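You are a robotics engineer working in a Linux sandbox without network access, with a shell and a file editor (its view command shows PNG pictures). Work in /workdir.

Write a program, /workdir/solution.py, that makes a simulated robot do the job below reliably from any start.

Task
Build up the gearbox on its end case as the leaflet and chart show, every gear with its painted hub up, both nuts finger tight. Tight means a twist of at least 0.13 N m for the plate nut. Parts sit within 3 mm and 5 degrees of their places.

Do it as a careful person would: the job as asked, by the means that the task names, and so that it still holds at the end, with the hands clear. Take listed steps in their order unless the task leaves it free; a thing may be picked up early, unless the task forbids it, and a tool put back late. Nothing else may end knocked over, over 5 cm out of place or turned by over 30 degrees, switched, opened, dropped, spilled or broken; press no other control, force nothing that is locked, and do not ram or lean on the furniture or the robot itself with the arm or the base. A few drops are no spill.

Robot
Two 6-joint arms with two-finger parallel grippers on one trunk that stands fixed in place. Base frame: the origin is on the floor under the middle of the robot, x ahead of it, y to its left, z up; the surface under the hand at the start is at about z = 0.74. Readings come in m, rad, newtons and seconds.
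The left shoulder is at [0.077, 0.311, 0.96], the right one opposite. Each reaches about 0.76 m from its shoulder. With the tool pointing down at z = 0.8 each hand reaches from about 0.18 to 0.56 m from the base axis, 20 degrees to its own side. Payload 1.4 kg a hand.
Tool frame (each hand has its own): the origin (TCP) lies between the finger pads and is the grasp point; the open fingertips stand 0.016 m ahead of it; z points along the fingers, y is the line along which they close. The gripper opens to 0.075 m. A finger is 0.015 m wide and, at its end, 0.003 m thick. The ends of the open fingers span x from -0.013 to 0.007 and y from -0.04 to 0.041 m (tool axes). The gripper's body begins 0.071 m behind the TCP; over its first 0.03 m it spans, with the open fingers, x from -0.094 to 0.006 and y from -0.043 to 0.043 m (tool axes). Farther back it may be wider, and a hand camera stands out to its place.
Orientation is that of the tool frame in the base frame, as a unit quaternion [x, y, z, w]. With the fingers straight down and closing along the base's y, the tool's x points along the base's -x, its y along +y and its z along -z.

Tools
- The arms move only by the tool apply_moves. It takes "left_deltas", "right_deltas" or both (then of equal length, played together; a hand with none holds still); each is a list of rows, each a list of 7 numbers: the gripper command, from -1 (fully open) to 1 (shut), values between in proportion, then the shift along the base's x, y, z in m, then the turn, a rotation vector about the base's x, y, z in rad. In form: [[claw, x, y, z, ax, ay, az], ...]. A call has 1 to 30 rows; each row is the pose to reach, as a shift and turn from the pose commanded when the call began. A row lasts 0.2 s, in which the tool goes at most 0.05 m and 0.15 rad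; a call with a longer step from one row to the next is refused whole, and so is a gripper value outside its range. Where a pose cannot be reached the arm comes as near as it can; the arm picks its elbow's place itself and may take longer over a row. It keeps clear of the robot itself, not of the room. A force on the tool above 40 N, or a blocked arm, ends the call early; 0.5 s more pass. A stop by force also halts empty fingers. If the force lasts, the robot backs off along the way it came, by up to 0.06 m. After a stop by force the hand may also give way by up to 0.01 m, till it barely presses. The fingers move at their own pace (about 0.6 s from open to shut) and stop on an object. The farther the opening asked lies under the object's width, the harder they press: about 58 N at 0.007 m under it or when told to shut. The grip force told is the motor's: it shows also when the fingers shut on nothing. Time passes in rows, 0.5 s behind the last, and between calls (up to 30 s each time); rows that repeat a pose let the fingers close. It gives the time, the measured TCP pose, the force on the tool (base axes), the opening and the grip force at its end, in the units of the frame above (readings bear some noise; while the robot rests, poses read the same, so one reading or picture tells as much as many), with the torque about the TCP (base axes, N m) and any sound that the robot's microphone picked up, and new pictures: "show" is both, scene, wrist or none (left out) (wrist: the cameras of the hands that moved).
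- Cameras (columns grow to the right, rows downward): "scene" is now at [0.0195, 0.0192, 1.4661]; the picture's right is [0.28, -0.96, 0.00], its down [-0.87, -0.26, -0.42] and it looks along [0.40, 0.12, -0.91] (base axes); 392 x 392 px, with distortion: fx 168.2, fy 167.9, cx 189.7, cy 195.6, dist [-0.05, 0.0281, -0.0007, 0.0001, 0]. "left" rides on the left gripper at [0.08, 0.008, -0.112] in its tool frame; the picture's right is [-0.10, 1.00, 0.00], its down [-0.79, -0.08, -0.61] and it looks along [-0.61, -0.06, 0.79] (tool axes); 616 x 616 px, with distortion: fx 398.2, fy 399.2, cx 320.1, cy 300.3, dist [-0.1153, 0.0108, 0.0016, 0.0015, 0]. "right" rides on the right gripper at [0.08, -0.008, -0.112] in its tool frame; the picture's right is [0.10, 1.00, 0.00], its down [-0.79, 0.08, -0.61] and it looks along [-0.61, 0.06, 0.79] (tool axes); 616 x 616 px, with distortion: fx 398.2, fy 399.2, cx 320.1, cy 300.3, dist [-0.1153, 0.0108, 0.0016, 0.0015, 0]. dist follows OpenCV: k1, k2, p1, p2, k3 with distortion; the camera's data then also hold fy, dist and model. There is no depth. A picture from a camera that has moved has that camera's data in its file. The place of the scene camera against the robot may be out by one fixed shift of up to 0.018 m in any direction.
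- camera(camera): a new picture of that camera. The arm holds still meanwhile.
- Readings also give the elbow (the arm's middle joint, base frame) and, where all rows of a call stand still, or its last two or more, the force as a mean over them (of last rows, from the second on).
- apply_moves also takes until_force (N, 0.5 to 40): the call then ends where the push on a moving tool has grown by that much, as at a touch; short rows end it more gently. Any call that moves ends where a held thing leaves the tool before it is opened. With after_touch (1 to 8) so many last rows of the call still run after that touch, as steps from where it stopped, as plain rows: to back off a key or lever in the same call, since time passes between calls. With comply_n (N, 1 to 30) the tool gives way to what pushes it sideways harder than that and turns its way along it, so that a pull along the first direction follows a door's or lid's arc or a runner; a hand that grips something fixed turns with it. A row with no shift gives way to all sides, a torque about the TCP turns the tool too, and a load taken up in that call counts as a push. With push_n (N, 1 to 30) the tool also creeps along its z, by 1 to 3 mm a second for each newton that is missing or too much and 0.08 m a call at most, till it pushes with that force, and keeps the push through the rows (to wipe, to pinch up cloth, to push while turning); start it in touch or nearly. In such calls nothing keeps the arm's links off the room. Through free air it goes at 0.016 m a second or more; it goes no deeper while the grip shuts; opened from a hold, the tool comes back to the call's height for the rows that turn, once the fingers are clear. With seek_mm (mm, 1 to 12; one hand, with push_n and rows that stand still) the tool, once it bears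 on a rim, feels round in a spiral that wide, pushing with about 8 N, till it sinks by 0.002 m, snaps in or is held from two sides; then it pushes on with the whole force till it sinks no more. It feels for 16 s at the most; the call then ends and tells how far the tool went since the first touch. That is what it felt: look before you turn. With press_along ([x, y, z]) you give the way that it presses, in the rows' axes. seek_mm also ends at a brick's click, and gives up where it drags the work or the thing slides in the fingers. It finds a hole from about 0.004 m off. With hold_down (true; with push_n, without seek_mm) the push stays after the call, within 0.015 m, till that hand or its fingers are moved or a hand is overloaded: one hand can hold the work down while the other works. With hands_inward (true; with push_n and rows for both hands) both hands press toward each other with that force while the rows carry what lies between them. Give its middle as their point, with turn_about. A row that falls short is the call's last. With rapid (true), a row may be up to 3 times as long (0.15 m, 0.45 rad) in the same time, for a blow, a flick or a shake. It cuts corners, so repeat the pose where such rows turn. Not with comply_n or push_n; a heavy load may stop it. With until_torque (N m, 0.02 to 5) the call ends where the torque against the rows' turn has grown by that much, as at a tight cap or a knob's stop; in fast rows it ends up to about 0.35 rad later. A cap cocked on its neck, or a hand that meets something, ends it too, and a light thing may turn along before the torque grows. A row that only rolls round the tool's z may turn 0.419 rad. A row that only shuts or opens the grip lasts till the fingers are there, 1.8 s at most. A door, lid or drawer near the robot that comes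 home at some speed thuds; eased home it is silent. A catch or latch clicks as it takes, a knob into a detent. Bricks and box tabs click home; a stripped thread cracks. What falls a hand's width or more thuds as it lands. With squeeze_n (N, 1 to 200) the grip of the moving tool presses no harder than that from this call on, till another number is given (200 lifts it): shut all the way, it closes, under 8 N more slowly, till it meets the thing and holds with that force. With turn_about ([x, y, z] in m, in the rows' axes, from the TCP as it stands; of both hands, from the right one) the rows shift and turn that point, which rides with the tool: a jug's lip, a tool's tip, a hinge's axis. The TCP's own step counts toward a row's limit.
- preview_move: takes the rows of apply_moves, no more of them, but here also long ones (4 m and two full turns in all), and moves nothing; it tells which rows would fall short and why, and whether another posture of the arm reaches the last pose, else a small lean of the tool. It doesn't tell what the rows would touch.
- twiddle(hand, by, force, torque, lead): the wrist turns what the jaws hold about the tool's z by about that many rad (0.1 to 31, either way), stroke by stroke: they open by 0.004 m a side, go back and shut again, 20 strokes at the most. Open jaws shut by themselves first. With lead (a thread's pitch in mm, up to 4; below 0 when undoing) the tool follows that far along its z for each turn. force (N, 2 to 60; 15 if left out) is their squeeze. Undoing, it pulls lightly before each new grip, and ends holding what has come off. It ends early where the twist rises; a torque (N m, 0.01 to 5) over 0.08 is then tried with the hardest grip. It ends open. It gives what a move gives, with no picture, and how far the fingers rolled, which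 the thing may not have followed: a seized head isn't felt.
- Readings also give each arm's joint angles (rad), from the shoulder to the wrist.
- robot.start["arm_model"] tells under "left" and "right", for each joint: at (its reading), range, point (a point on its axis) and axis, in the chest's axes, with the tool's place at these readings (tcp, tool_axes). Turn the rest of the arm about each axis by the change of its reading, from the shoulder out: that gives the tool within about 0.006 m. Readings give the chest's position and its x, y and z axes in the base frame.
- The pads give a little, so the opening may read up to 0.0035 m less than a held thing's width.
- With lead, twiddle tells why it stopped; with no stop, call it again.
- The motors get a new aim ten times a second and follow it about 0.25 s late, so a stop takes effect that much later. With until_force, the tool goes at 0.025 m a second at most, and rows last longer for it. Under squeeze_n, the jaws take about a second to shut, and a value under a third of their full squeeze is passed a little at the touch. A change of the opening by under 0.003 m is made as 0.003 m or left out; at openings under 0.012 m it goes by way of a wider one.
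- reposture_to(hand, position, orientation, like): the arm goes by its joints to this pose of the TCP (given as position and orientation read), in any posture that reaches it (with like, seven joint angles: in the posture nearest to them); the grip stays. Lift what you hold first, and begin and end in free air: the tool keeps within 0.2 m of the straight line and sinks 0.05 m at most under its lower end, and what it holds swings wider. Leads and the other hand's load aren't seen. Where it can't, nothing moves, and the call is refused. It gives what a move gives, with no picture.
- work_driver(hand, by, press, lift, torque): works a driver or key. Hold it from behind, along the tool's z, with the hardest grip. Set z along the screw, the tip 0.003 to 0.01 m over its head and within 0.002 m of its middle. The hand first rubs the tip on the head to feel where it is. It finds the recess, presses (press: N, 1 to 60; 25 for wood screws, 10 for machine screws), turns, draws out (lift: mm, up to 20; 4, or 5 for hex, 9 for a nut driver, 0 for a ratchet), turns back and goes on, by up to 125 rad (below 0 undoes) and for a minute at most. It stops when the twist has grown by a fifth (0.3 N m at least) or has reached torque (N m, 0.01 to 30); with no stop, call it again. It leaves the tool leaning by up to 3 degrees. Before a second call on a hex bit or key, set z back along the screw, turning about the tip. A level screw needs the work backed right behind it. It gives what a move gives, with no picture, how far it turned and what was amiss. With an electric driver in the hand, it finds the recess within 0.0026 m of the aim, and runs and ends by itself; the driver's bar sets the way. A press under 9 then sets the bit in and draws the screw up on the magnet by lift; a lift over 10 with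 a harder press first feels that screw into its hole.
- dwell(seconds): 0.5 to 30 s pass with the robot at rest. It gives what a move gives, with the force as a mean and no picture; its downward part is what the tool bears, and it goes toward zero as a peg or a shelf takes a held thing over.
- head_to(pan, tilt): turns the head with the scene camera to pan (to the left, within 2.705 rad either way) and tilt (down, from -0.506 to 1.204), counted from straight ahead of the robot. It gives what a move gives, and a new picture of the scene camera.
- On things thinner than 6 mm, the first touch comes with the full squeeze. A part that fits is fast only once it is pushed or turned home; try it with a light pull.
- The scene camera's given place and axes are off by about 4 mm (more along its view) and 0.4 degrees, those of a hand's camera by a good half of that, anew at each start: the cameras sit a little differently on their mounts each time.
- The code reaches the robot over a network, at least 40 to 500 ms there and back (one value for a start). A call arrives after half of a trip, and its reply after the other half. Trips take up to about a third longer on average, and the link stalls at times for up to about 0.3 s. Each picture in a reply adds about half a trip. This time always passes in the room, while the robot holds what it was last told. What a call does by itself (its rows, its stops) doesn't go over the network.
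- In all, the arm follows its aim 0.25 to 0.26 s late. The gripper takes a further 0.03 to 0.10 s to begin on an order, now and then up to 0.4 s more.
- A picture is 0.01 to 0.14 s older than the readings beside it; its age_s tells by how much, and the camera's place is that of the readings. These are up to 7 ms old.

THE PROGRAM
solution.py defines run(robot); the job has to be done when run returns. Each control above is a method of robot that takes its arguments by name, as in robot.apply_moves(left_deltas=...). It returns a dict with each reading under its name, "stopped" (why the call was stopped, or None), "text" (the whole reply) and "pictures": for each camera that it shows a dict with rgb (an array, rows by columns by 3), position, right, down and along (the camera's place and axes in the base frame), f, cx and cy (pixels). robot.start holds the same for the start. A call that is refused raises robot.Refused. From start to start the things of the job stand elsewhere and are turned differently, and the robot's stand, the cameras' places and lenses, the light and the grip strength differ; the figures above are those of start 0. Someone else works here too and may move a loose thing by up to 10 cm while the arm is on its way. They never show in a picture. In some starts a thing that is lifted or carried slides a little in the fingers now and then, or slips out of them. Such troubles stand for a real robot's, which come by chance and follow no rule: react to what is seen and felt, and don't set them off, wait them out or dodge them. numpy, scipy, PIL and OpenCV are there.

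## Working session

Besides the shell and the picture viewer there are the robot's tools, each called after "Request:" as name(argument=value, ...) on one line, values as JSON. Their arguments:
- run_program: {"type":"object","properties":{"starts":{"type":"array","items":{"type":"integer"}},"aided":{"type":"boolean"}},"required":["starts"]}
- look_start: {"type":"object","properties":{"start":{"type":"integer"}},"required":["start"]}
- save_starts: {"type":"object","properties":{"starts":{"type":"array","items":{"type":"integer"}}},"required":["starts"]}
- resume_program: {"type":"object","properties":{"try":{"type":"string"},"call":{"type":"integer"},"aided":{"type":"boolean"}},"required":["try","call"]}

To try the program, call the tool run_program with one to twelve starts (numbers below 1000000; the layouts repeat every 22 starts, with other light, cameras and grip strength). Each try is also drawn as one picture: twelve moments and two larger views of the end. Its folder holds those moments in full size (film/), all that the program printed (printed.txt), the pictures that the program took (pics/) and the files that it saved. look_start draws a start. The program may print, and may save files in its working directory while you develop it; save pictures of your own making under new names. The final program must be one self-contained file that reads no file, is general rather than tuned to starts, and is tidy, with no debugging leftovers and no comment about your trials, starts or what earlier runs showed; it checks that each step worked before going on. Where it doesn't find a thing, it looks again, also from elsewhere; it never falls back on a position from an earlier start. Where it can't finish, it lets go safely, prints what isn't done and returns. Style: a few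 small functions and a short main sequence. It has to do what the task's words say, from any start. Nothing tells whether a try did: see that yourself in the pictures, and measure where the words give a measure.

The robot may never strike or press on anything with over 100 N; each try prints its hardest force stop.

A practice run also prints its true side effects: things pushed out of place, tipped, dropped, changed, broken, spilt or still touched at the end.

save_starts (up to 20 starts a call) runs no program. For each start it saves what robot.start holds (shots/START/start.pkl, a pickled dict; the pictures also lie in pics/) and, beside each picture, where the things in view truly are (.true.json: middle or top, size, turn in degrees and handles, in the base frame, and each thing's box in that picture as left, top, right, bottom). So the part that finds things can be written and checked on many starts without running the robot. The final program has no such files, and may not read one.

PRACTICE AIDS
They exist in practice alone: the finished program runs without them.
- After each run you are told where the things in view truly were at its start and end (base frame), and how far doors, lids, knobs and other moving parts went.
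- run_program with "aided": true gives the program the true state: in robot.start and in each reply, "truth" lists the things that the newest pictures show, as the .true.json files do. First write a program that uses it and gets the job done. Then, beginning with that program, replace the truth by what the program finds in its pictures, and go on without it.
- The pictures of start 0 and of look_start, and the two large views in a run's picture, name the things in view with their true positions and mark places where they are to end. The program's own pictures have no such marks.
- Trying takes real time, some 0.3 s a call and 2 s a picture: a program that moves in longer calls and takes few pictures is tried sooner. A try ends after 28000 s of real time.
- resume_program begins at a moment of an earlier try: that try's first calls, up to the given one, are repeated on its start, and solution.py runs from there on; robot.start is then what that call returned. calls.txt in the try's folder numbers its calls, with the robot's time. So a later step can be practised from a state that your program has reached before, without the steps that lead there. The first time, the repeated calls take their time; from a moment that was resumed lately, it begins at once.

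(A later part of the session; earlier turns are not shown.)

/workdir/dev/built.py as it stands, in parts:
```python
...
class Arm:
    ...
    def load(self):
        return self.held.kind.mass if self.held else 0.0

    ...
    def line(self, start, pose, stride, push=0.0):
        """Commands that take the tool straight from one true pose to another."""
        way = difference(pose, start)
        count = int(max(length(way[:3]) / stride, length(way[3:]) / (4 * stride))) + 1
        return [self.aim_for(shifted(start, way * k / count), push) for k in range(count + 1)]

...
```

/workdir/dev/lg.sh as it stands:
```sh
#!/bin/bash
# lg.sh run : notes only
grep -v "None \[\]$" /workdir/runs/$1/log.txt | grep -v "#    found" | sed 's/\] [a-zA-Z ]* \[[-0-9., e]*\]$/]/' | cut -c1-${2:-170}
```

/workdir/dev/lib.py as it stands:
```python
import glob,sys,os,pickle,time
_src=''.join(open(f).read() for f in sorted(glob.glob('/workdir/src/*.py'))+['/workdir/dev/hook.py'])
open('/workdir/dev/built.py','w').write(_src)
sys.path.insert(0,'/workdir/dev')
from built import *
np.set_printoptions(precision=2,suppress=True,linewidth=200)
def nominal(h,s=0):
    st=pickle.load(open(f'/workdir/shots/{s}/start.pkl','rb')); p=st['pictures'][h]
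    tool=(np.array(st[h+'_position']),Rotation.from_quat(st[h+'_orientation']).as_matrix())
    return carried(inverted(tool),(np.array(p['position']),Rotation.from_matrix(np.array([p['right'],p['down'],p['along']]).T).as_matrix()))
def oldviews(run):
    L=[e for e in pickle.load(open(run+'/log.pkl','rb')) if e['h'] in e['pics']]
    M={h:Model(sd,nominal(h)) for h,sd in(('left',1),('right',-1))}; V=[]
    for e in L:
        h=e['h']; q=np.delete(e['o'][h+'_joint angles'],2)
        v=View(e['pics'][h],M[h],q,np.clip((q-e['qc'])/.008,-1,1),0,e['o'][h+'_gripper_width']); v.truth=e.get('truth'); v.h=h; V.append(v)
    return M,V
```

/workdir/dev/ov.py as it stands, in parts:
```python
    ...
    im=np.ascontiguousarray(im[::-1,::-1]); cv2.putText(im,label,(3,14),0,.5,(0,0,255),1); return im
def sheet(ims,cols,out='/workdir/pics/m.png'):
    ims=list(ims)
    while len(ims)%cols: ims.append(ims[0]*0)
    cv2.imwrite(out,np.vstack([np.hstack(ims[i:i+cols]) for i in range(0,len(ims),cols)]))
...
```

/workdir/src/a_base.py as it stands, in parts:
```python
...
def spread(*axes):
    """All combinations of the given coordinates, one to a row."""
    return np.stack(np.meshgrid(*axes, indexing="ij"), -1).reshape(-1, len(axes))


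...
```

Request:
run_program(starts=[11,12,13,14,15,16,17,18,19])

```text
start 11: the program ran to its end; ended at 894 s after 321 calls; force stops 0; side effects: none; picture: runs/020_start11/film.png
truly, at the start (base frame, m): eighteen tooth gear middle [0.688, 0.265, 0.75], turned -57.0 degrees; forty tooth gear middle [0.587, 0.542, 0.75], turned 110.0 degrees; twenty-three tooth gear middle [0.542, 0.388, 0.75], turned 175.0 degrees; spacer sleeve middle [0.717, -0.272, 0.745], turned -143.0 degrees; synchro hub middle [0.467, -0.399, 0.745], turned -83.0 degrees; twenty-three tooth gear middle [0.377, 0.277, 0.75], turned -166.0 degrees; thirty-five tooth gear middle [0.447, 0.371, 0.75], turned 94.0 degrees; spacer sleeve middle [0.356, -0.265, 0.745], turned -33.0 degrees; spacer sleeve middle [0.554, -0.418, 0.745], turned -81.0 degrees; twenty-seven tooth gear middle [0.44, 0.495, 0.75], turned 68.0 degrees; thirty-one tooth gear middle [0.596, 0.258, 0.75], turned -103.0 degrees; spacer sleeve middle [0.718, -0.21, 0.745], turned 89.0 degrees; synchro hub middle [0.38, 0.099, 0.745], turned 170.0 degrees; thirty-one tooth gear middle [0.668, 0.087, 0.75], turned -52.0 degrees; twenty-seven tooth gear middle [0.484, 0.276, 0.75], turned 166.0 degrees; sealed bearing middle [0.626, -0.139, 0.746], turned -108.0 degrees
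truly, at the end (base frame, m): eighteen tooth gear middle [0.5, 0.089, 0.78], turned -58.0 degrees; forty tooth gear middle [0.5, 0.031, 0.78], turned 102.0 degrees; twenty-three tooth gear middle [0.465, 0.109, 0.78], turned 133.0 degrees; synchro hub middle [0.5, 0.031, 0.855], turned -29.0 degrees; twenty-three tooth gear middle [0.5, 0.089, 0.81], turned -173.0 degrees; thirty-five tooth gear middle [0.5, 0.03, 0.81], turned 29.0 degrees; twenty-seven tooth gear middle [0.5, 0.089, 0.84], turned 16.0 degrees; thirty-one tooth gear middle [0.5, 0.03, 0.84], turned -152.0 degrees; thirty-one tooth gear middle [0.5, 0.089, 0.87], turned -43.0 degrees; twenty-seven tooth gear middle [0.5, 0.031, 0.87], turned 137.0 degrees; sealed bearing middle [0.5, 0.089, 0.886], turned -83.0 degrees; sealed bearing middle [0.5, 0.031, 0.886], turned -160.0 degrees; bearing plate middle [0.467, -0.133, 0.745], turned 11.0 degrees; leaflet middle [0.839, 0.285, 0.873], turned -90.0 degrees
the yellow gear cannot be brought to its place in this hold
the yellow gear cannot be brought to its place in this hold
the white gear was not gripped well
the brass hub cannot be brought to its place in this hold
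the bearing cannot be brought to its place in this hold
built 17 t 893.6

start 12: the program ran to its end; ended at 672 s after 273 calls; force stops 0; side effects: none; picture: runs/020_start12/film.png
truly, at the start (base frame, m): eighteen tooth gear middle [0.677, 0.44, 0.75], turned 159.0 degrees; forty tooth gear middle [0.6, 0.575, 0.75], turned -150.0 degrees; twenty-three tooth gear middle [0.498, 0.594, 0.75], turned -15.0 degrees; spacer sleeve middle [0.34, 0.027, 0.745], turned -87.0 degrees; synchro hub middle [0.397, -0.037, 0.745], turned 171.0 degrees; twenty-three tooth gear middle [0.39, 0.318, 0.75], turned -128.0 degrees; thirty-five tooth gear middle [0.386, 0.425, 0.75], turned 40.0 degrees; spacer sleeve middle [0.489, -0.348, 0.745], turned -17.0 degrees; twenty-seven tooth gear middle [0.415, 0.596, 0.75], turned 105.0 degrees; thirty-one tooth gear middle [0.513, 0.457, 0.75], turned 102.0 degrees; spacer sleeve middle [0.356, -0.313, 0.745], turned 142.0 degrees; synchro hub middle [0.599, -0.182, 0.745], turned -156.0 degrees; thirty-one tooth gear middle [0.658, 0.302, 0.75], turned 116.0 degrees; twenty-seven tooth gear middle [0.509, 0.367, 0.75], turned -171.0 degrees; sealed bearing middle [0.526, -0.036, 0.746], turned -170.0 degrees; sealed bearing middle [0.446, -0.226, 0.746], turned -158.0 degrees
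truly, at the end (base frame, m): eighteen tooth gear middle [0.5, 0.189, 0.78], turned 148.0 degrees; forty tooth gear middle [0.5, 0.131, 0.78], turned -177.0 degrees; twenty-three tooth gear middle [0.465, 0.209, 0.78], turned -63.0 degrees; synchro hub middle [0.5, 0.131, 0.795], turned 143.0 degrees; twenty-three tooth gear middle [0.5, 0.189, 0.81], turned -139.0 degrees; thirty-five tooth gear middle [0.5, 0.131, 0.81], turned 18.0 degrees; spacer sleeve middle [0.489, -0.348, 0.745], turned -17.0 degrees; spacer sleeve middle [0.526, -0.269, 0.745], turned 68.0 degrees; twenty-seven tooth gear middle [0.415, 0.596, 0.75], turned 105.0 degrees; thirty-one tooth gear middle [0.513, 0.457, 0.75], turned 102.0 degrees; spacer sleeve middle [0.356, -0.313, 0.745], turned 142.0 degrees; synchro hub middle [0.599, -0.182, 0.745], turned -156.0 degrees; thirty-one tooth gear middle [0.658, 0.302, 0.75], turned 116.0 degrees; twenty-seven tooth gear middle [0.509, 0.367, 0.75], turned -171.0 degrees; sealed bearing middle [0.526, -0.036, 0.746], turned -170.0 degrees; sealed bearing middle [0.446, -0.226, 0.746], turned -158.0 degrees
the red gear did not go on
the orange gear did not go on
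the orange gear did not go on
the sleeve is not where it was
TROUBLE no sleeve can be brought to its place
built 7 t 672.1

start 13: the program ran to its end; ended at 95 s after 33 calls; force stops 0; side effects: none; picture: runs/020_start13/film.png
truly, at the start (base frame, m): eighteen tooth gear middle [0.597, 0.535, 0.75], turned -107.0 degrees; forty tooth gear middle [0.666, 0.66, 0.75], turned -90.0 degrees; twenty-three tooth gear middle [0.466, 0.604, 0.75], turned 62.0 degrees; spacer sleeve middle [0.388, -0.125, 0.745], turned 126.0 degrees; synchro hub middle [0.628, 0.141, 0.745], turned -100.0 degrees; twenty-three tooth gear middle [0.351, 0.324, 0.75], turned 3.0 degrees; thirty-five tooth gear middle [0.386, 0.498, 0.75], turned -79.0 degrees; spacer sleeve middle [0.386, -0.181, 0.745], turned -59.0 degrees; spacer sleeve middle [0.553, -0.184, 0.745], turned 146.0 degrees; twenty-seven tooth gear middle [0.364, 0.615, 0.75], turned 64.0 degrees; thirty-one tooth gear middle [0.509, 0.511, 0.75], turned 85.0 degrees; spacer sleeve middle [0.587, -0.241, 0.745], turned -65.0 degrees; synchro hub middle [0.509, -0.084, 0.745], turned -81.0 degrees; thirty-one tooth gear middle [0.637, 0.287, 0.75], turned -107.0 degrees; twenty-seven tooth gear middle [0.541, 0.424, 0.75], turned 168.0 degrees; sealed bearing middle [0.446, -0.208, 0.746], turned 175.0 degrees
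truly, at the end (base frame, m): eighteen tooth gear middle [0.597, 0.535, 0.75], turned -107.0 degrees; forty tooth gear middle [0.666, 0.66, 0.75], turned -90.0 degrees; twenty-three tooth gear middle [0.465, 0.26, 0.78], turned 28.0 degrees; spacer sleeve middle [0.388, -0.125, 0.745], turned 126.0 degrees; synchro hub middle [0.628, 0.141, 0.745], turned -100.0 degrees; twenty-three tooth gear middle [0.351, 0.324, 0.75], turned 3.0 degrees; thirty-five tooth gear middle [0.386, 0.498, 0.75], turned -79.0 degrees; spacer sleeve middle [0.386, -0.181, 0.745], turned -59.0 degrees; spacer sleeve middle [0.553, -0.184, 0.745], turned 146.0 degrees; spacer sleeve middle [0.587, -0.241, 0.745], turned -65.0 degrees; synchro hub middle [0.509, -0.084, 0.745], turned -81.0 degrees; thirty-one tooth gear middle [0.637, 0.287, 0.75], turned -107.0 degrees; twenty-seven tooth gear middle [0.541, 0.424, 0.75], turned 168.0 degrees; sealed bearing middle [0.446, -0.208, 0.746], turned 175.0 degrees; sealed bearing middle [0.359, 0.08, 0.746], turned -30.0 degrees; bearing plate middle [0.526, 0.036, 0.745], turned 2.0 degrees
TROUBLE no red gear can be brought to its place
built 1 t 94.6

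start 14: the program ran to its end; ended at 771 s after 310 calls; force stops 0; side effects: none; picture: runs/020_start14/film.png
truly, at the start (base frame, m): eighteen tooth gear middle [0.714, 0.285, 0.75], turned 37.0 degrees; forty tooth gear middle [0.642, 0.503, 0.75], turned -93.0 degrees; twenty-three tooth gear middle [0.513, 0.491, 0.75], turned -81.0 degrees; spacer sleeve middle [0.357, 0.096, 0.745], turned 117.0 degrees; synchro hub middle [0.641, -0.197, 0.745], turned -115.0 degrees; twenty-three tooth gear middle [0.382, 0.28, 0.75], turned 19.0 degrees; thirty-five tooth gear middle [0.392, 0.398, 0.75], turned -64.0 degrees; spacer sleeve middle [0.434, -0.136, 0.745], turned 130.0 degrees; spacer sleeve middle [0.617, -0.018, 0.745], turned -125.0 degrees; twenty-seven tooth gear middle [0.441, 0.498, 0.75], turned 88.0 degrees; thirty-one tooth gear middle [0.493, 0.397, 0.75], turned 95.0 degrees; spacer sleeve middle [0.345, -0.107, 0.745], turned 76.0 degrees; synchro hub middle [0.353, 0.002, 0.745], turned 42.0 degrees; thirty-one tooth gear middle [0.664, 0.141, 0.75], turned 150.0 degrees; twenty-seven tooth gear middle [0.55, 0.308, 0.75], turned 138.0 degrees; sealed bearing middle [0.528, -0.44, 0.746], turned 159.0 degrees
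truly, at the end (base frame, m): eighteen tooth gear middle [0.5, 0.139, 0.78], turned 10.0 degrees; forty tooth gear middle [0.5, 0.081, 0.78], turned -105.0 degrees; twenty-three tooth gear middle [0.465, 0.16, 0.78], turned -123.0 degrees; synchro hub middle [0.5, 0.081, 0.855], turned -86.0 degrees; twenty-three tooth gear middle [0.5, 0.139, 0.81], turned 17.0 degrees; thirty-five tooth gear middle [0.5, 0.081, 0.81], turned -85.0 degrees; twenty-seven tooth gear middle [0.5, 0.139, 0.84], turned 32.0 degrees; thirty-one tooth gear middle [0.5, 0.081, 0.84], turned 78.0 degrees; spacer sleeve middle [0.5, 0.139, 0.795], turned 123.0 degrees; synchro hub middle [0.5, 0.081, 0.795], turned 15.0 degrees; thirty-one tooth gear middle [0.5, 0.139, 0.87], turned 171.0 degrees; twenty-seven tooth gear middle [0.5, 0.081, 0.87], turned 112.0 degrees; sealed bearing middle [0.5, 0.081, 0.886], turned -127.0 degrees; sealed bearing middle [0.5, 0.139, 0.886], turned 174.0 degrees; bearing plate middle [0.553, -0.168, 0.745], turned 89.0 degrees; plate nut middle [0.324, -0.263, 0.747], turned -28.0 degrees
the brass hub cannot be brought to its place in this hold
the sleeve cannot be brought to its place in this hold
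the bearing cannot be brought to its place in this hold
the bearing cannot be brought to its place in this hold
built 17 t 770.7

start 15: the program ran to its end; ended at 458 s after 186 calls; force stops 0; side effects: none; picture: runs/020_start15/film.png
truly, at the start (base frame, m): eighteen tooth gear middle [0.548, 0.486, 0.75], turned 29.0 degrees; forty tooth gear middle [0.526, 0.64, 0.75], turned 20.0 degrees; twenty-three tooth gear middle [0.4, 0.579, 0.75], turned -46.0 degrees; spacer sleeve middle [0.239, 0.19, 0.745], turned 25.0 degrees; synchro hub middle [0.418, -0.247, 0.745], turned 81.0 degrees; twenty-three tooth gear middle [0.271, 0.315, 0.75], turned 145.0 degrees; thirty-five tooth gear middle [0.305, 0.519, 0.75], turned 150.0 degrees; spacer sleeve middle [0.618, -0.051, 0.745], turned -52.0 degrees; spacer sleeve middle [0.355, -0.177, 0.745], turned -161.0 degrees; twenty-seven tooth gear middle [0.288, 0.657, 0.75], turned -101.0 degrees; thirty-one tooth gear middle [0.421, 0.489, 0.75], turned 106.0 degrees; synchro hub middle [0.559, 0.158, 0.745], turned -73.0 degrees; thirty-one tooth gear middle [0.52, 0.262, 0.75], turned -131.0 degrees; twenty-seven tooth gear middle [0.468, 0.383, 0.75], turned -106.0 degrees; sealed bearing middle [0.291, -0.253, 0.746], turned -45.0 degrees; sealed bearing middle [0.54, 0.079, 0.746], turned 121.0 degrees
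truly, at the end (base frame, m): eighteen tooth gear middle [0.4, 0.239, 0.78], turned 8.0 degrees; forty tooth gear middle [0.4, 0.181, 0.78], turned -6.0 degrees; twenty-three tooth gear middle [0.364, 0.26, 0.78], turned -74.0 degrees; spacer sleeve middle [0.239, 0.19, 0.745], turned 25.0 degrees; synchro hub middle [0.418, -0.247, 0.745], turned 81.0 degrees; twenty-three tooth gear middle [0.271, 0.315, 0.75], turned 145.0 degrees; thirty-five tooth gear middle [0.4, 0.181, 0.81], turned 108.0 degrees; spacer sleeve middle [0.355, -0.177, 0.745], turned -161.0 degrees; thirty-one tooth gear middle [0.421, 0.489, 0.75], turned 106.0 degrees; synchro hub middle [0.4, 0.181, 0.795], turned -124.0 degrees; thirty-one tooth gear middle [0.52, 0.262, 0.75], turned -131.0 degrees; twenty-seven tooth gear middle [0.468, 0.383, 0.75], turned -106.0 degrees; sealed bearing middle [0.291, -0.253, 0.746], turned -45.0 degrees; sealed bearing middle [0.54, 0.079, 0.746], turned 121.0 degrees; bearing plate middle [0.444, 0.005, 0.745], turned 0.0 degrees; plate nut middle [0.533, -0.199, 0.747], turned -67.0 degrees
.0 rad)"]
  ! 162 None ["left hand out of reach, approached as far as the arm can: row 1 (row 1: the arm would meet the robot's body; short by 0.012 m and 0.07 rad)"]
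  ! 163 None ["left hand out of reach, approached as far as the arm can: row 1 (row 1: the arm would meet the robot's body; short by 0.011 m and 0.07 rad)"]
  ! 164 None ["left hand out of reach, approached as far as the arm can: row 1 (row 1: the arm would meet the robot's body; short by 0.012 m and 0.07 rad)"]
  ! 165 None ["left hand out of reach, approached as far as the arm can: row 1 (row 1: the arm would meet the robot's body; short by 0.012 m and 0.07 rad)"]
  ! 166 None ["left hand out of reach, approached as far as the arm can: row 1 (row 1: the arm would meet the robot's body; short by 0.012 m and 0.07 rad)"]
  ! 167 None ["left hand out of reach, approached as far as the arm can: row 1 (row 1: the arm would meet the robot's body; short by 0.007 m and 0.035 rad)"]
the yellow gear was not gripped well
  ! 175 None ["left hand out of reach, approached as far as the arm can: row 2 (row 2: the arm would meet the robot's body; short by 0.005 m and 0.0 rad)"]
  ! 176 None ["left hand out of reach, approached as far as the arm can: row 1 (row 1: the arm would meet the robot's body; short by 0.013 m and 0.07 rad)"]
  ! 177 None ["left hand out of reach, approached as far as the arm can: row 1 (row 1: the arm would meet the robot's body; short by 0.011 m and 0.07 rad)"]
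  ! 178 None ["left hand out of reach, approached as far as the arm can: row 1 (row 1: the arm would meet the robot's body; short by 0.012 m and 0.07 rad)"]
  ! 179 None ["left hand out of reach, approached as far as the arm can: row 1 (row 1: the arm would meet the robot's body; short by 0.012 m and 0.07 rad)"]
  ! 180 None ["left hand out of reach, approached as far as the arm can: row 1 (row 1: the arm would meet the robot's body; short by 0.012 m and 0.07 rad)"]
  ! 181 None ["left hand out of reach, approached as far as the arm can: row 1 (row 1: the arm would meet the robot's body; short by 0.006 m and 0.017 rad)"]
the yellow gear was not gripped well
  ! 184 None ["left hand out of reach, approached as far as the arm can: row 3 (row 3: the arm would meet the robot's body; short by 0.031 m and 0.0 rad)"]
  ! 186 None ["left hand out of reach, approached as far as the arm can: row 1 (row 1: the arm would meet the robot's body; short by 0.027 m and 0.017 rad)"]
TROUBLE the left arm was stopped on its way
built 6 t 457.7

start 16: the program ran to its end; ended at 518 s after 221 calls; force stops 0; side effects: none; picture: runs/020_start16/film.png
truly, at the start (base frame, m): eighteen tooth gear middle [0.59, 0.435, 0.75], turned -164.0 degrees; forty tooth gear middle [0.54, 0.696, 0.75], turned 106.0 degrees; twenty-three tooth gear middle [0.415, 0.53, 0.75], turned -46.0 degrees; spacer sleeve middle [0.389, -0.283, 0.745], turned -34.0 degrees; synchro hub middle [0.616, 0.088, 0.745], turned 7.0 degrees; twenty-three tooth gear middle [0.376, 0.407, 0.75], turned -2.0 degrees; thirty-five tooth gear middle [0.319, 0.485, 0.75], turned -6.0 degrees; spacer sleeve middle [0.226, -0.045, 0.745], turned 67.0 degrees; spacer sleeve middle [0.382,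 -0.092, 0.745], turned -175.0 degrees; twenty-seven tooth gear middle [0.33, 0.616, 0.75], turned 98.0 degrees; thirty-one tooth gear middle [0.499, 0.503, 0.75], turned 106.0 degrees; spacer sleeve middle [0.553, -0.031, 0.745], turned 101.0 degrees; synchro hub middle [0.435, -0.189, 0.745], turned 67.0 degrees; thirty-one tooth gear middle [0.54, 0.308, 0.75], turned -57.0 degrees; twenty-seven tooth gear middle [0.466, 0.411, 0.75], turned 175.0 degrees; sealed bearing middle [0.255, -0.242, 0.746], turned 40.0 degrees
truly, at the end (base frame, m): forty tooth gear middle [0.4, 0.181, 0.78], turned 69.0 degrees; twenty-three tooth gear middle [0.364, 0.259, 0.78], turned -101.0 degrees; spacer sleeve middle [0.389, -0.283, 0.745], turned -34.0 degrees; twenty-three tooth gear middle [0.4, 0.239, 0.81], turned -32.0 degrees; thirty-five tooth gear middle [0.4, 0.181, 0.81], turned -38.0 degrees; spacer sleeve middle [0.226, -0.045, 0.745], turned 67.0 degrees; twenty-seven tooth gear middle [0.33, 0.616, 0.75], turned 98.0 degrees; thirty-one tooth gear middle [0.499, 0.503, 0.75], turned 106.0 degrees; spacer sleeve middle [0.553, -0.031, 0.745], turned 101.0 degrees; synchro hub middle [0.435, -0.189, 0.745], turned 67.0 degrees; thirty-one tooth gear middle [0.54, 0.308, 0.75], turned -57.0 degrees; twenty-seven tooth gear middle [0.466, 0.411, 0.75], turned 175.0 degrees; sealed bearing middle [0.255, -0.242, 0.746], turned 40.0 degrees; sealed bearing middle [0.564, -0.153, 0.746], turned -55.0 degrees; bearing plate middle [0.372, 0.014, 0.745], turned -7.0 degrees; plate nut middle [0.537, -0.289, 0.747], turned 50.0 degrees
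d out of reach, approached as far as the arm can: row 24 (row 24: the arm would meet the robot's body; short by 0.005 m and 0.0 rad)"]
the left arm was stopped on its way
  ! 186 None ["left hand out of reach, approached as far as the arm can: row 1 (row 1: the arm would meet the robot's body; short by 0.011 m and 0.017 rad)"]
  ! 187 None ["left hand out of reach, approached as far as the arm can: row 1 (row 1: the arm would meet the robot's body; short by 0.014 m and 0.035 rad)"]
  ! 188 None ["left hand out of reach, approached as far as the arm can: row 1 (row 1: the arm would meet the robot's body; short by 0.015 m and 0.052 rad)"]
  ! 189 None ["left hand out of reach, approached as far as the arm can: row 1 (row 1: the arm would meet the robot's body; short by 0.015 m and 0.052 rad)"]
  ! 190 None ["left hand out of reach, approached as far as the arm can: row 1 (row 1: the arm would meet the robot's body; short by 0.014 m and 0.052 rad)"]
  ! 191 None ["left hand out of reach, approached as far as the arm can: row 1 (row 1: the arm would meet the robot's body; short by 0.014 m and 0.052 rad)"]
  ! 192 None ["left hand out of reach, approached as far as the arm can: row 1 (row 1: the arm would meet the robot's body; short by 0.01 m and 0.017 rad)"]
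the sleeve was not gripped well
  ! 206 None ["left hand out of reach, approached as far as the arm can: row 1 (row 1: the arm would meet the robot's body; short by 0.011 m and 0.017 rad)"]
  ! 207 None ["left hand out of reach, approached as far as the arm can: row 1 (row 1: the arm would meet the robot's body; short by 0.01 m and 0.035 rad)"]
  ! 208 None ["left hand out of reach, approached as far as the arm can: row 1 (row 1: the arm would meet the robot's body; short by 0.013 m and 0.035 rad)"]
  ! 209 None ["left hand out of reach, approached as far as the arm can: row 4 (row 4: the arm would meet the robot's body; short by 0.021 m and 0.052 rad)"]
  ! 210 None ["left hand out of reach, approached as far as the arm can: row 4 (row 4: the arm would meet the robot's body; short by 0.019 m and 0.052 rad)"]
  ! 211 None ["left hand out of reach, approached as far as the arm can: row 4 (row 4: the arm would meet the robot's body; short by 0.022 m and 0.052 rad)"]
  ! 212 None ["left hand out of reach, approached as far as the arm can: row 3 (row 3: the arm would meet the robot's body; short by 0.006 m and 0.017 rad)"]
the sleeve was not gripped well
TROUBLE the sleeve could not be fitted
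built 7 t 517.6

start 17: the program ran to its end; ended at 533 s after 237 calls; force stops 0; side effects: none; picture: runs/020_start17/film.png
truly, at the start (base frame, m): eighteen tooth gear middle [0.575, 0.537, 0.75], turned -24.0 degrees; forty tooth gear middle [0.567, 0.678, 0.75], turned -105.0 degrees; twenty-three tooth gear middle [0.451, 0.639, 0.75], turned -52.0 degrees; spacer sleeve middle [0.56, -0.085, 0.745], turned -105.0 degrees; synchro hub middle [0.357, -0.117, 0.745], turned -104.0 degrees; twenty-three tooth gear middle [0.298, 0.396, 0.75], turned -171.0 degrees; thirty-five tooth gear middle [0.345, 0.484, 0.75], turned 21.0 degrees; spacer sleeve middle [0.416, -0.198, 0.745], turned 11.0 degrees; spacer sleeve middle [0.671, -0.147, 0.745], turned -130.0 degrees; twenty-seven tooth gear middle [0.353, 0.619, 0.75], turned 68.0 degrees; thirty-one tooth gear middle [0.642, 0.433, 0.75], turned 2.0 degrees; spacer sleeve middle [0.561, -0.303, 0.745], turned 89.0 degrees; synchro hub middle [0.465, -0.106, 0.745], turned 110.0 degrees; thirty-one tooth gear middle [0.587, 0.192, 0.75], turned -159.0 degrees; twenty-seven tooth gear middle [0.499, 0.451, 0.75], turned -174.0 degrees; sealed bearing middle [0.624, -0.065, 0.746], turned -108.0 degrees
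truly, at the end (base frame, m): eighteen tooth gear middle [0.45, 0.239, 0.78], turned -61.0 degrees; forty tooth gear middle [0.45, 0.181, 0.78], turned -136.0 degrees; twenty-three tooth gear middle [0.414, 0.26, 0.78], turned -88.0 degrees; spacer sleeve middle [0.56, -0.085, 0.745], turned -105.0 degrees; twenty-three tooth gear middle [0.298, 0.396, 0.75], turned -171.0 degrees; thirty-five tooth gear middle [0.45, 0.181, 0.81], turned -8.0 degrees; spacer sleeve middle [0.45, 0.239, 0.795], turned 56.0 degrees; spacer sleeve middle [0.671, -0.147, 0.745], turned -130.0 degrees; twenty-seven tooth gear middle [0.353, 0.619, 0.75], turned 68.0 degrees; thirty-one tooth gear middle [0.642, 0.433, 0.75], turned 2.0 degrees; spacer sleeve middle [0.561, -0.303, 0.745], turned 89.0 degrees; synchro hub middle [0.465, -0.106, 0.745], turned 110.0 degrees; thirty-one tooth gear middle [0.587, 0.192, 0.75], turned -159.0 degrees; twenty-seven tooth gear middle [0.499, 0.451, 0.75], turned -174.0 degrees; sealed bearing middle [0.624, -0.065, 0.746], turned -108.0 degrees; sealed bearing middle [0.612, 0.024, 0.746], turned 139.0 degrees
 reach, approached as far as the arm can: row 1 (row 1: the arm would meet the robot's body; short by 0.005 m and 0.017 rad)"]
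the yellow gear was not gripped well
  ! 211 None ["left hand out of reach, approached as far as the arm can: row 2 (row 2: the arm would meet the robot's body; short by 0.003 m and 0.0 rad)"]
  ! 212 None ["left hand out of reach, approached as far as the arm can: row 1 (row 1: the arm would meet the robot's body; short by 0.011 m and 0.07 rad)"]
  ! 213 None ["left hand out of reach, approached as far as the arm can: row 1 (row 1: the arm would meet the robot's body; short by 0.01 m and 0.052 rad)"]
  ! 214 None ["left hand out of reach, approached as far as the arm can: row 1 (row 1: the arm would meet the robot's body; short by 0.01 m and 0.052 rad)"]
  ! 215 None ["left hand out of reach, approached as far as the arm can: row 1 (row 1: the arm would meet the robot's body; short by 0.01 m and 0.052 rad)"]
  ! 216 None ["left hand out of reach, approached as far as the arm can: row 1 (row 1: the arm would meet the robot's body; short by 0.01 m and 0.052 rad)"]
  ! 217 None ["left hand out of reach, approached as far as the arm can: row 1 (row 1: the arm would meet the robot's body; short by 0.006 m and 0.017 rad)"]
the yellow gear was not gripped well
  ! 225 None ["left hand out of reach, approached as far as the arm can: row 3 (row 3: the arm would meet the robot's body; short by 0.011 m and 0.0 rad)"]
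  ! 226 None ["left hand out of reach, approached as far as the arm can: row 1 (row 1: the arm would meet the robot's body; short by 0.01 m and 0.052 rad)"]
  ! 227 None ["left hand out of reach, approached as far as the arm can: row 1 (row 1: the arm would meet the robot's body; short by 0.009 m and 0.052 rad)"]
  ! 228 None ["left hand out of reach, approached as far as the arm can: row 1 (row 1: the arm would meet the robot's body; short by 0.009 m and 0.052 rad)"]
  ! 229 None ["left hand out of reach, approached as far as the arm can: row 1 (row 1: the arm would meet the robot's body; short by 0.009 m and 0.052 rad)"]
  ! 230 None ["left hand out of reach, approached as far as the arm can: row 1 (row 1: the arm would meet the robot's body; short by 0.009 m and 0.052 rad)"]
  ! 231 None ["left hand out of reach, approached as far as the arm can: row 1 (row 1: the arm would meet the robot's body; short by 0.006 m and 0.017 rad)"]
the yellow gear was not gripped well
TROUBLE the yellow gear could not be fitted
built 6 t 533.2

start 18: the program ran to its end; ended at 392 s after 147 calls; force stops 0; side effects: none; picture: runs/020_start18/film.png
truly, at the start (base frame, m): eighteen tooth gear middle [0.59, 0.433, 0.75], turned -26.0 degrees; forty tooth gear middle [0.605, 0.581, 0.75], turned -48.0 degrees; twenty-three tooth gear middle [0.478, 0.558, 0.75], turned 110.0 degrees; spacer sleeve middle [0.348, -0.048, 0.745], turned 43.0 degrees; synchro hub middle [0.404, -0.197, 0.745], turned 14.0 degrees; twenty-three tooth gear middle [0.392, 0.339, 0.75], turned -150.0 degrees; thirty-five tooth gear middle [0.391, 0.439, 0.75], turned -153.0 degrees; spacer sleeve middle [0.687, 0.058, 0.745], turned 80.0 degrees; spacer sleeve middle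 [0.543, -0.166, 0.745], turned -167.0 degrees; twenty-seven tooth gear middle [0.376, 0.582, 0.75], turned 81.0 degrees; thirty-one tooth gear middle [0.493, 0.469, 0.75], turned 86.0 degrees; spacer sleeve middle [0.358, -0.128, 0.745], turned -76.0 degrees; synchro hub middle [0.311, 0.085, 0.745], turned 55.0 degrees; thirty-one tooth gear middle [0.687, 0.204, 0.75], turned 74.0 degrees; twenty-seven tooth gear middle [0.501, 0.384, 0.75], turned 164.0 degrees; sealed bearing middle [0.654, -0.057, 0.746], turned -9.0 degrees
truly, at the end (base frame, m): eighteen tooth gear middle [0.5, 0.189, 0.78], turned -46.0 degrees; forty tooth gear middle [0.5, 0.131, 0.78], turned -79.0 degrees; twenty-three tooth gear middle [0.464, 0.209, 0.78], turned 79.0 degrees; spacer sleeve middle [0.5, 0.189, 0.795], turned 78.0 degrees; synchro hub middle [0.404, -0.197, 0.745], turned 14.0 degrees; twenty-three tooth gear middle [0.5, 0.189, 0.81], turned -165.0 degrees; thirty-five tooth gear middle [0.5, 0.131, 0.81], turned -172.0 degrees; spacer sleeve middle [0.687, 0.058, 0.745], turned 80.0 degrees; spacer sleeve middle [0.543, -0.166, 0.745], turned -167.0 degrees; thirty-one tooth gear middle [0.493, 0.469, 0.75], turned 86.0 degrees; spacer sleeve middle [0.358, -0.128, 0.745], turned -76.0 degrees; synchro hub middle [0.5, 0.131, 0.795], turned 30.0 degrees; thirty-one tooth gear middle [0.687, 0.204, 0.75], turned 74.0 degrees; twenty-seven tooth gear middle [0.501, 0.384, 0.75], turned 164.0 degrees; sealed bearing middle [0.654, -0.057, 0.746], turned -9.0 degrees; sealed bearing middle [0.711, -0.279, 0.746], turned 65.0 degrees
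the yellow gear is not where it was
TROUBLE no sleeve can be brought to its place
built 7 t 391.9

start 19: the program ran to its end; ended at 568 s after 249 calls; force stops 12, the hardest at 44 N; side effects: none; picture: runs/020_start19/film.png
truly, at the start (base frame, m): eighteen tooth gear middle [0.524, 0.38, 0.75], turned -89.0 degrees; twenty-three tooth gear middle [0.396, 0.602, 0.75], turned -66.0 degrees; spacer sleeve middle [0.523, -0.068, 0.745], turned 99.0 degrees; synchro hub middle [0.584, -0.175, 0.745], turned 110.0 degrees; twenty-three tooth gear middle [0.304, 0.401, 0.75], turned -11.0 degrees; thirty-five tooth gear middle [0.291, 0.492, 0.75], turned 34.0 degrees; spacer sleeve middle [0.585, -0.336, 0.745], turned -15.0 degrees; spacer sleeve middle [0.25, -0.267, 0.745], turned 133.0 degrees; twenty-seven tooth gear middle [0.303, 0.597, 0.75], turned 81.0 degrees; thirty-one tooth gear middle [0.425, 0.495, 0.75], turned 103.0 degrees; spacer sleeve middle [0.516, -0.014, 0.745], turned -86.0 degrees; synchro hub middle [0.566, 0.092, 0.745], turned 4.0 degrees; thirty-one tooth gear middle [0.552, 0.307, 0.75], turned -8.0 degrees; twenty-seven tooth gear middle [0.439, 0.399, 0.75], turned -176.0 degrees; sealed bearing middle [0.33, -0.128, 0.746], turned -148.0 degrees; sealed bearing middle [0.35, -0.244, 0.746], turned -26.0 degrees
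truly, at the end (base frame, m): eighteen tooth gear middle [0.4, 0.239, 0.78], turned -112.0 degrees; forty tooth gear middle [0.4, 0.181, 0.78], turned 15.0 degrees; twenty-three tooth gear middle [0.365, 0.259, 0.78], turned -105.0 degrees; spacer sleeve middle [0.523, -0.068, 0.745], turned 99.0 degrees; synchro hub middle [0.584, -0.175, 0.745], turned 110.0 degrees; twenty-three tooth gear middle [0.304, 0.401, 0.75], turned -11.0 degrees; thirty-five tooth gear middle [0.291, 0.492, 0.75], turned 34.0 degrees; spacer sleeve middle [0.585, -0.336, 0.745], turned -15.0 degrees; spacer sleeve middle [0.25, -0.267, 0.745], turned 133.0 degrees; twenty-seven tooth gear middle [0.303, 0.597, 0.75], turned 81.0 degrees; thirty-one tooth gear middle [0.425, 0.495, 0.75], turned 103.0 degrees; spacer sleeve middle [0.4, 0.239, 0.795], turned -63.0 degrees; synchro hub middle [0.4, 0.181, 0.795], turned -55.0 degrees; thirty-one tooth gear middle [0.552, 0.307, 0.75], turned -8.0 degrees; twenty-seven tooth gear middle [0.439, 0.399, 0.75], turned -176.0 degrees; sealed bearing middle [0.33, -0.128, 0.746], turned -148.0 degrees
e ['stops so far: 11, the hardest at 43 N', "stopped in row 3 (left hand): the force on the tool passed its limit at 43 N (the readings are from after the stop) (hand on the robot's body); the commanded pose is now the measured one"]
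  ! 218 None ['stops so far: 11, the hardest at 43 N']
the orange gear was not gripped well
  ! 219 None ['stops so far: 11, the hardest at 43 N']
  ! 220 None ['stops so far: 11, the hardest at 43 N']
  ! 221 None ['stops so far: 11, the hardest at 43 N']
  ! 222 None ['stops so far: 11, the hardest at 43 N']
  ! 223 None ['stops so far: 11, the hardest at 43 N']
  ! 224 None ['stops so far: 11, the hardest at 43 N']
  ! 225 None ['stops so far: 11, the hardest at 43 N']
  ! 226 None ['stops so far: 11, the hardest at 43 N']
  ! 227 None ['stops so far: 11, the hardest at 43 N']
  ! 228 None ['stops so far: 11, the hardest at 43 N']
  ! 229 None ['stops so far: 11, the hardest at 43 N']
  ! 230 None ['stops so far: 11, the hardest at 43 N']
  ! 231 None ['stops so far: 11, the hardest at 43 N']
  ! 232 None ['stops so far: 11, the hardest at 43 N']
  ! 233 None ['stops so far: 11, the hardest at 43 N']
  ! 234 None ['stops so far: 11, the hardest at 43 N']
  ! 235 None ['stops so far: 11, the hardest at 43 N']
  ! 236 None ['stops so far: 11, the hardest at 43 N']
  ! 237 stopped in row 4 (left hand): the force on the tool passed its limit at 44 N (the readings are from after the stop) (hand on the robot's body); the commanded pose is now the measured one ['stops so far: 12, the hardest at 44 N', "stopped in row 4 (left hand): the force on the tool passed its limit at 44 N (the readings are from after the stop) (hand on the robot's body); the commanded pose is now the measured one"]
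  ! 238 None ['stops so far: 12, the hardest at 44 N']
the orange gear was not gripped well
  ! 239 None ['stops so far: 12, the hardest at 44 N']
  ! 240 None ['stops so far: 12, the hardest at 44 N']
  ! 241 None ['stops so far: 12, the hardest at 44 N']
  ! 242 None ['stops so far: 12, the hardest at 44 N']
  ! 243 None ['stops so far: 12, the hardest at 44 N']
  ! 244 None ['stops so far: 12, the hardest at 44 N']
  ! 245 None ['stops so far: 12, the hardest at 44 N']
  ! 246 None ['stops so far: 12, the hardest at 44 N']
  ! 247 None ['stops so far: 12, the hardest at 44 N']
  ! 248 None ['stops so far: 12, the hardest at 44 N']
  ! 249 None ['stops so far: 12, the hardest at 44 N']
TROUBLE the orange gear could not be fitted
built 5 t 567.9
```

```bash
cd /workdir && for s in 15 16 17 19; do echo "== $s"; dev/lg.sh 020_start$s 200 | grep -n -e "  > " -e "robot's body" | awk '/robot/{c++; if(c<=2) print; next} {c=0; print}' | tail -9 | cut -c1-220; done
```

```text
== 15
121:#   > yellow gear left cost 0.7 [20.   5.7]
124:138 372.6 apply_moves {'left_deltas': 4, 'show': 'none'} None ["left hand out of reach, approached as far as the arm can: row 2 (row 2: the arm would meet the robot's body; short by 0.005 m and 0.0 ra
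125:139 373.6 apply_moves {'left_deltas': 9, 'show': 'none'} None ["left hand out of reach, approached as far as the arm can: row 1 (row 1: the arm would meet the robot's body; short by 0.013 m and 0.07 r
143:#   > yellow gear left cost 0.7 [20.   6.3]
146:161 420.7 apply_moves {'left_deltas': 4, 'show': 'none'} None ["left hand out of reach, approached as far as the arm can: row 2 (row 2: the arm would meet the robot's body; short by 0.006 m and 0.0 ra
147:162 421.6 apply_moves {'left_deltas': 9, 'show': 'none'} None ["left hand out of reach, approached as far as the arm can: row 1 (row 1: the arm would meet the robot's body; short by 0.012 m and 0.07 r
162:#   > yellow gear left cost 0.7 [20.   5.8]
165:175 445.6 apply_moves {'left_deltas': 4, 'show': 'none'} None ["left hand out of reach, approached as far as the arm can: row 2 (row 2: the arm would meet the robot's body; short by 0.005 m and 0.0 ra
166:176 446.6 apply_moves {'left_deltas': 9, 'show': 'none'} None ["left hand out of reach, approached as far as the arm can: row 1 (row 1: the arm would meet the robot's body; short by 0.013 m and 0.07 r
== 16
137:163 406.1 apply_moves {'left_deltas': 9, 'show': 'none'} None ["left hand out of reach, approached as far as the arm can: row 1 (row 1: the arm would meet the robot's body; short by 0.01 m and 0.035 r
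152:#   > sleeve left cost 0.5 [ 25.  -65.2]
153:181 445.0 apply_moves {'left_deltas': 25, 'show': 'wrist'} None ["left hand out of reach, approached as far as the arm can: row 24 (row 24: the arm would meet the robot's body; short by 0.005 m and 0.
155:#   > sleeve left cost 0.5 [ 25.  -65.2]
158:186 453.6 apply_moves {'left_deltas': 5, 'show': 'none'} None ["left hand out of reach, approached as far as the arm can: row 1 (row 1: the arm would meet the robot's body; short by 0.011 m and 0.017 
159:187 454.4 apply_moves {'left_deltas': 9, 'show': 'none'} None ["left hand out of reach, approached as far as the arm can: row 1 (row 1: the arm would meet the robot's body; short by 0.014 m and 0.035 
174:#   > sleeve left cost 0.5 [ 25.  -65.2]
177:206 490.9 apply_moves {'left_deltas': 5, 'show': 'none'} None ["left hand out of reach, approached as far as the arm can: row 1 (row 1: the arm would meet the robot's body; short by 0.011 m and 0.017 
178:207 491.9 apply_moves {'left_deltas': 9, 'show': 'none'} None ["left hand out of reach, approached as far as the arm can: row 1 (row 1: the arm would meet the robot's body; short by 0.01 m and 0.035 r
== 17
196:#   > yellow gear left cost 0.5 [25. 22.]
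199:197 470.0 apply_moves {'left_deltas': 4, 'show': 'none'} None ["left hand out of reach, approached as far as the arm can: row 3 (row 3: the arm would meet the robot's body; short by 0.012 m and 0.0 ra
200:198 470.9 apply_moves {'left_deltas': 9, 'show': 'none'} None ["left hand out of reach, approached as far as the arm can: row 1 (row 1: the arm would meet the robot's body; short by 0.01 m and 0.052 r
215:#   > yellow gear left cost 0.5 [25. 22.]
218:211 492.9 apply_moves {'left_deltas': 4, 'show': 'none'} None ["left hand out of reach, approached as far as the arm can: row 2 (row 2: the arm would meet the robot's body; short by 0.003 m and 0.0 ra
219:212 493.8 apply_moves {'left_deltas': 9, 'show': 'none'} None ["left hand out of reach, approached as far as the arm can: row 1 (row 1: the arm would meet the robot's body; short by 0.011 m and 0.07 r
234:#   > yellow gear left cost 0.5 [25. 22.]
237:225 515.7 apply_moves {'left_deltas': 4, 'show': 'none'} None ["left hand out of reach, approached as far as the arm can: row 3 (row 3: the arm would meet the robot's body; short by 0.011 m and 0.0 ra
238:226 516.6 apply_moves {'left_deltas': 9, 'show': 'none'} None ["left hand out of reach, approached as far as the arm can: row 1 (row 1: the arm would meet the robot's body; short by 0.01 m and 0.052 r
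== 19
191:#   > orange gear left cost 0.5 [30.  36.9]
206:177 430.0 apply_moves {'left_deltas': 6, 'show': 'none'} stopped in row 3 (left hand): the force on the tool passed its limit at 42 N (the readings are from after the stop) (hand on the robot's body);
223:#   > orange gear left cost 0.5 [30.  36.9]
238:197 469.8 apply_moves {'left_deltas': 6, 'show': 'none'} stopped in row 3 (left hand): the force on the tool passed its limit at 43 N (the readings are from after the stop) (hand on the robot's body);
255:#   > orange gear left cost 0.5 [30.  36.8]
262:213 500.2 apply_moves {'left_deltas': 9, 'show': 'none'} stopped in row 7 (left hand): the force on the tool passed its limit at 42 N (the readings are from after the stop) (hand on the robot's body);
270:217 508.7 apply_moves {'left_deltas': 6, 'show': 'none'} stopped in row 3 (left hand): the force on the tool passed its limit at 43 N (the readings are from after the stop) (hand on the robot's body);
287:#   > orange gear left cost 0.5 [30.  36.9]
302:237 547.9 apply_moves {'left_deltas': 6, 'show': 'none'} stopped in row 4 (left hand): the force on the tool passed its limit at 44 N (the readings are from after the stop) (hand on the robot's body);
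```

View /workdir/runs/020_start19/film.png

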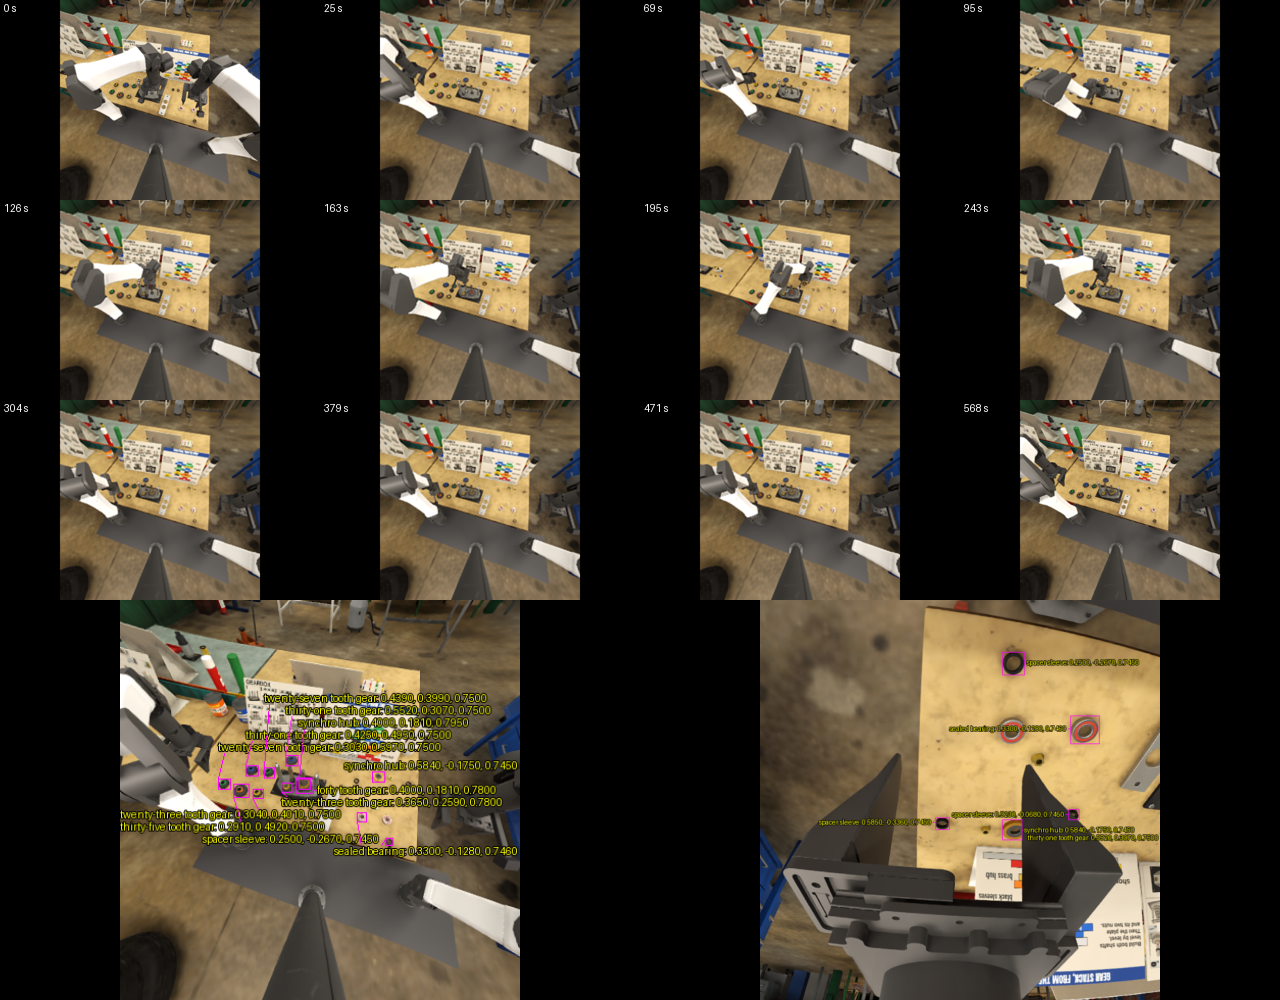

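```bash
cd /workdir && cat > /tmp/pl.py <<'E'
import sys; sys.path.insert(0,'/workdir/dev')
from lib import *
ims=[]
for s in (0,19):
    st=pickle.load(open(f'shots/{s}/start.pkl','rb')); p=st['pictures']['scene']
    R=np.array([p['right'],p['down'],p['along']]).T
    g=spread(np.linspace(0.35,-0.25,300),np.linspace(0.7,-0.7,700),[0.893])
    K=np.array([[p['f'],0,p['cx']],[0,p['fy'],p['cy']],[0,0,1]])
    px=cv2.projectPoints((g-p['position'])@R,np.zeros(3),np.zeros(3),K,np.array(p['dist'],float))[0].reshape(300,700,2).astype(np.float32)
    im=cv2.remap(p['rgb'],px[...,0],px[...,1],cv2.INTER_CUBIC)[...,::-1]
    im=cv2.resize(im,None,fx=2,fy=2)
    for x in np.arange(-0.2,0.35,0.1): cv2.line(im,(0,int((0.35-x)*1000)),(15,int((0.35-x)*1000)),(0,0,255)); cv2.putText(im,'%.1f'%x,(18,int((0.35-x)*1000)),0,.4,(0,0,255))
    for y in np.arange(-0.6,0.7,0.1): cv2.line(im,(int((0.7-y)*1000),0),(int((0.7-y)*1000),15),(0,0,255)); cv2.putText(im,'%.1f'%y,(int((0.7-y)*1000),25),0,.4,(0,0,255))
    ims.append(im)
cv2.imwrite('pics/m.png',np.vstack(ims))
E
python /tmp/pl.py; ls runs/020_start19 | tail -30; ls runs/020_start19/pics | tail
```

```text
k065_see.pkl
k071_over.pkl
k075_after.pkl
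k076_state.pkl
k077_see.pkl
k084_over.pkl
k088_after.pkl
k089_state.pkl
k090_see.pkl
k109_look.pkl
k110_see.pkl
k129_look.pkl
k130_see.pkl
k149_look.pkl
k150_see.pkl
k169_look.pkl
k170_see.pkl
k189_look.pkl
k190_see.pkl
k209_look.pkl
k210_see.pkl
k229_look.pkl
k230_see.pkl
k249_look.pkl
k249_state.pkl
log.txt
map.pkl
pics
printed.txt
solution.py
265_right.json
265_right.png
270_left.json
270_left.png
271_left.json
271_left.png
287_right.json
287_right.png
291_left.json
291_left.png
```

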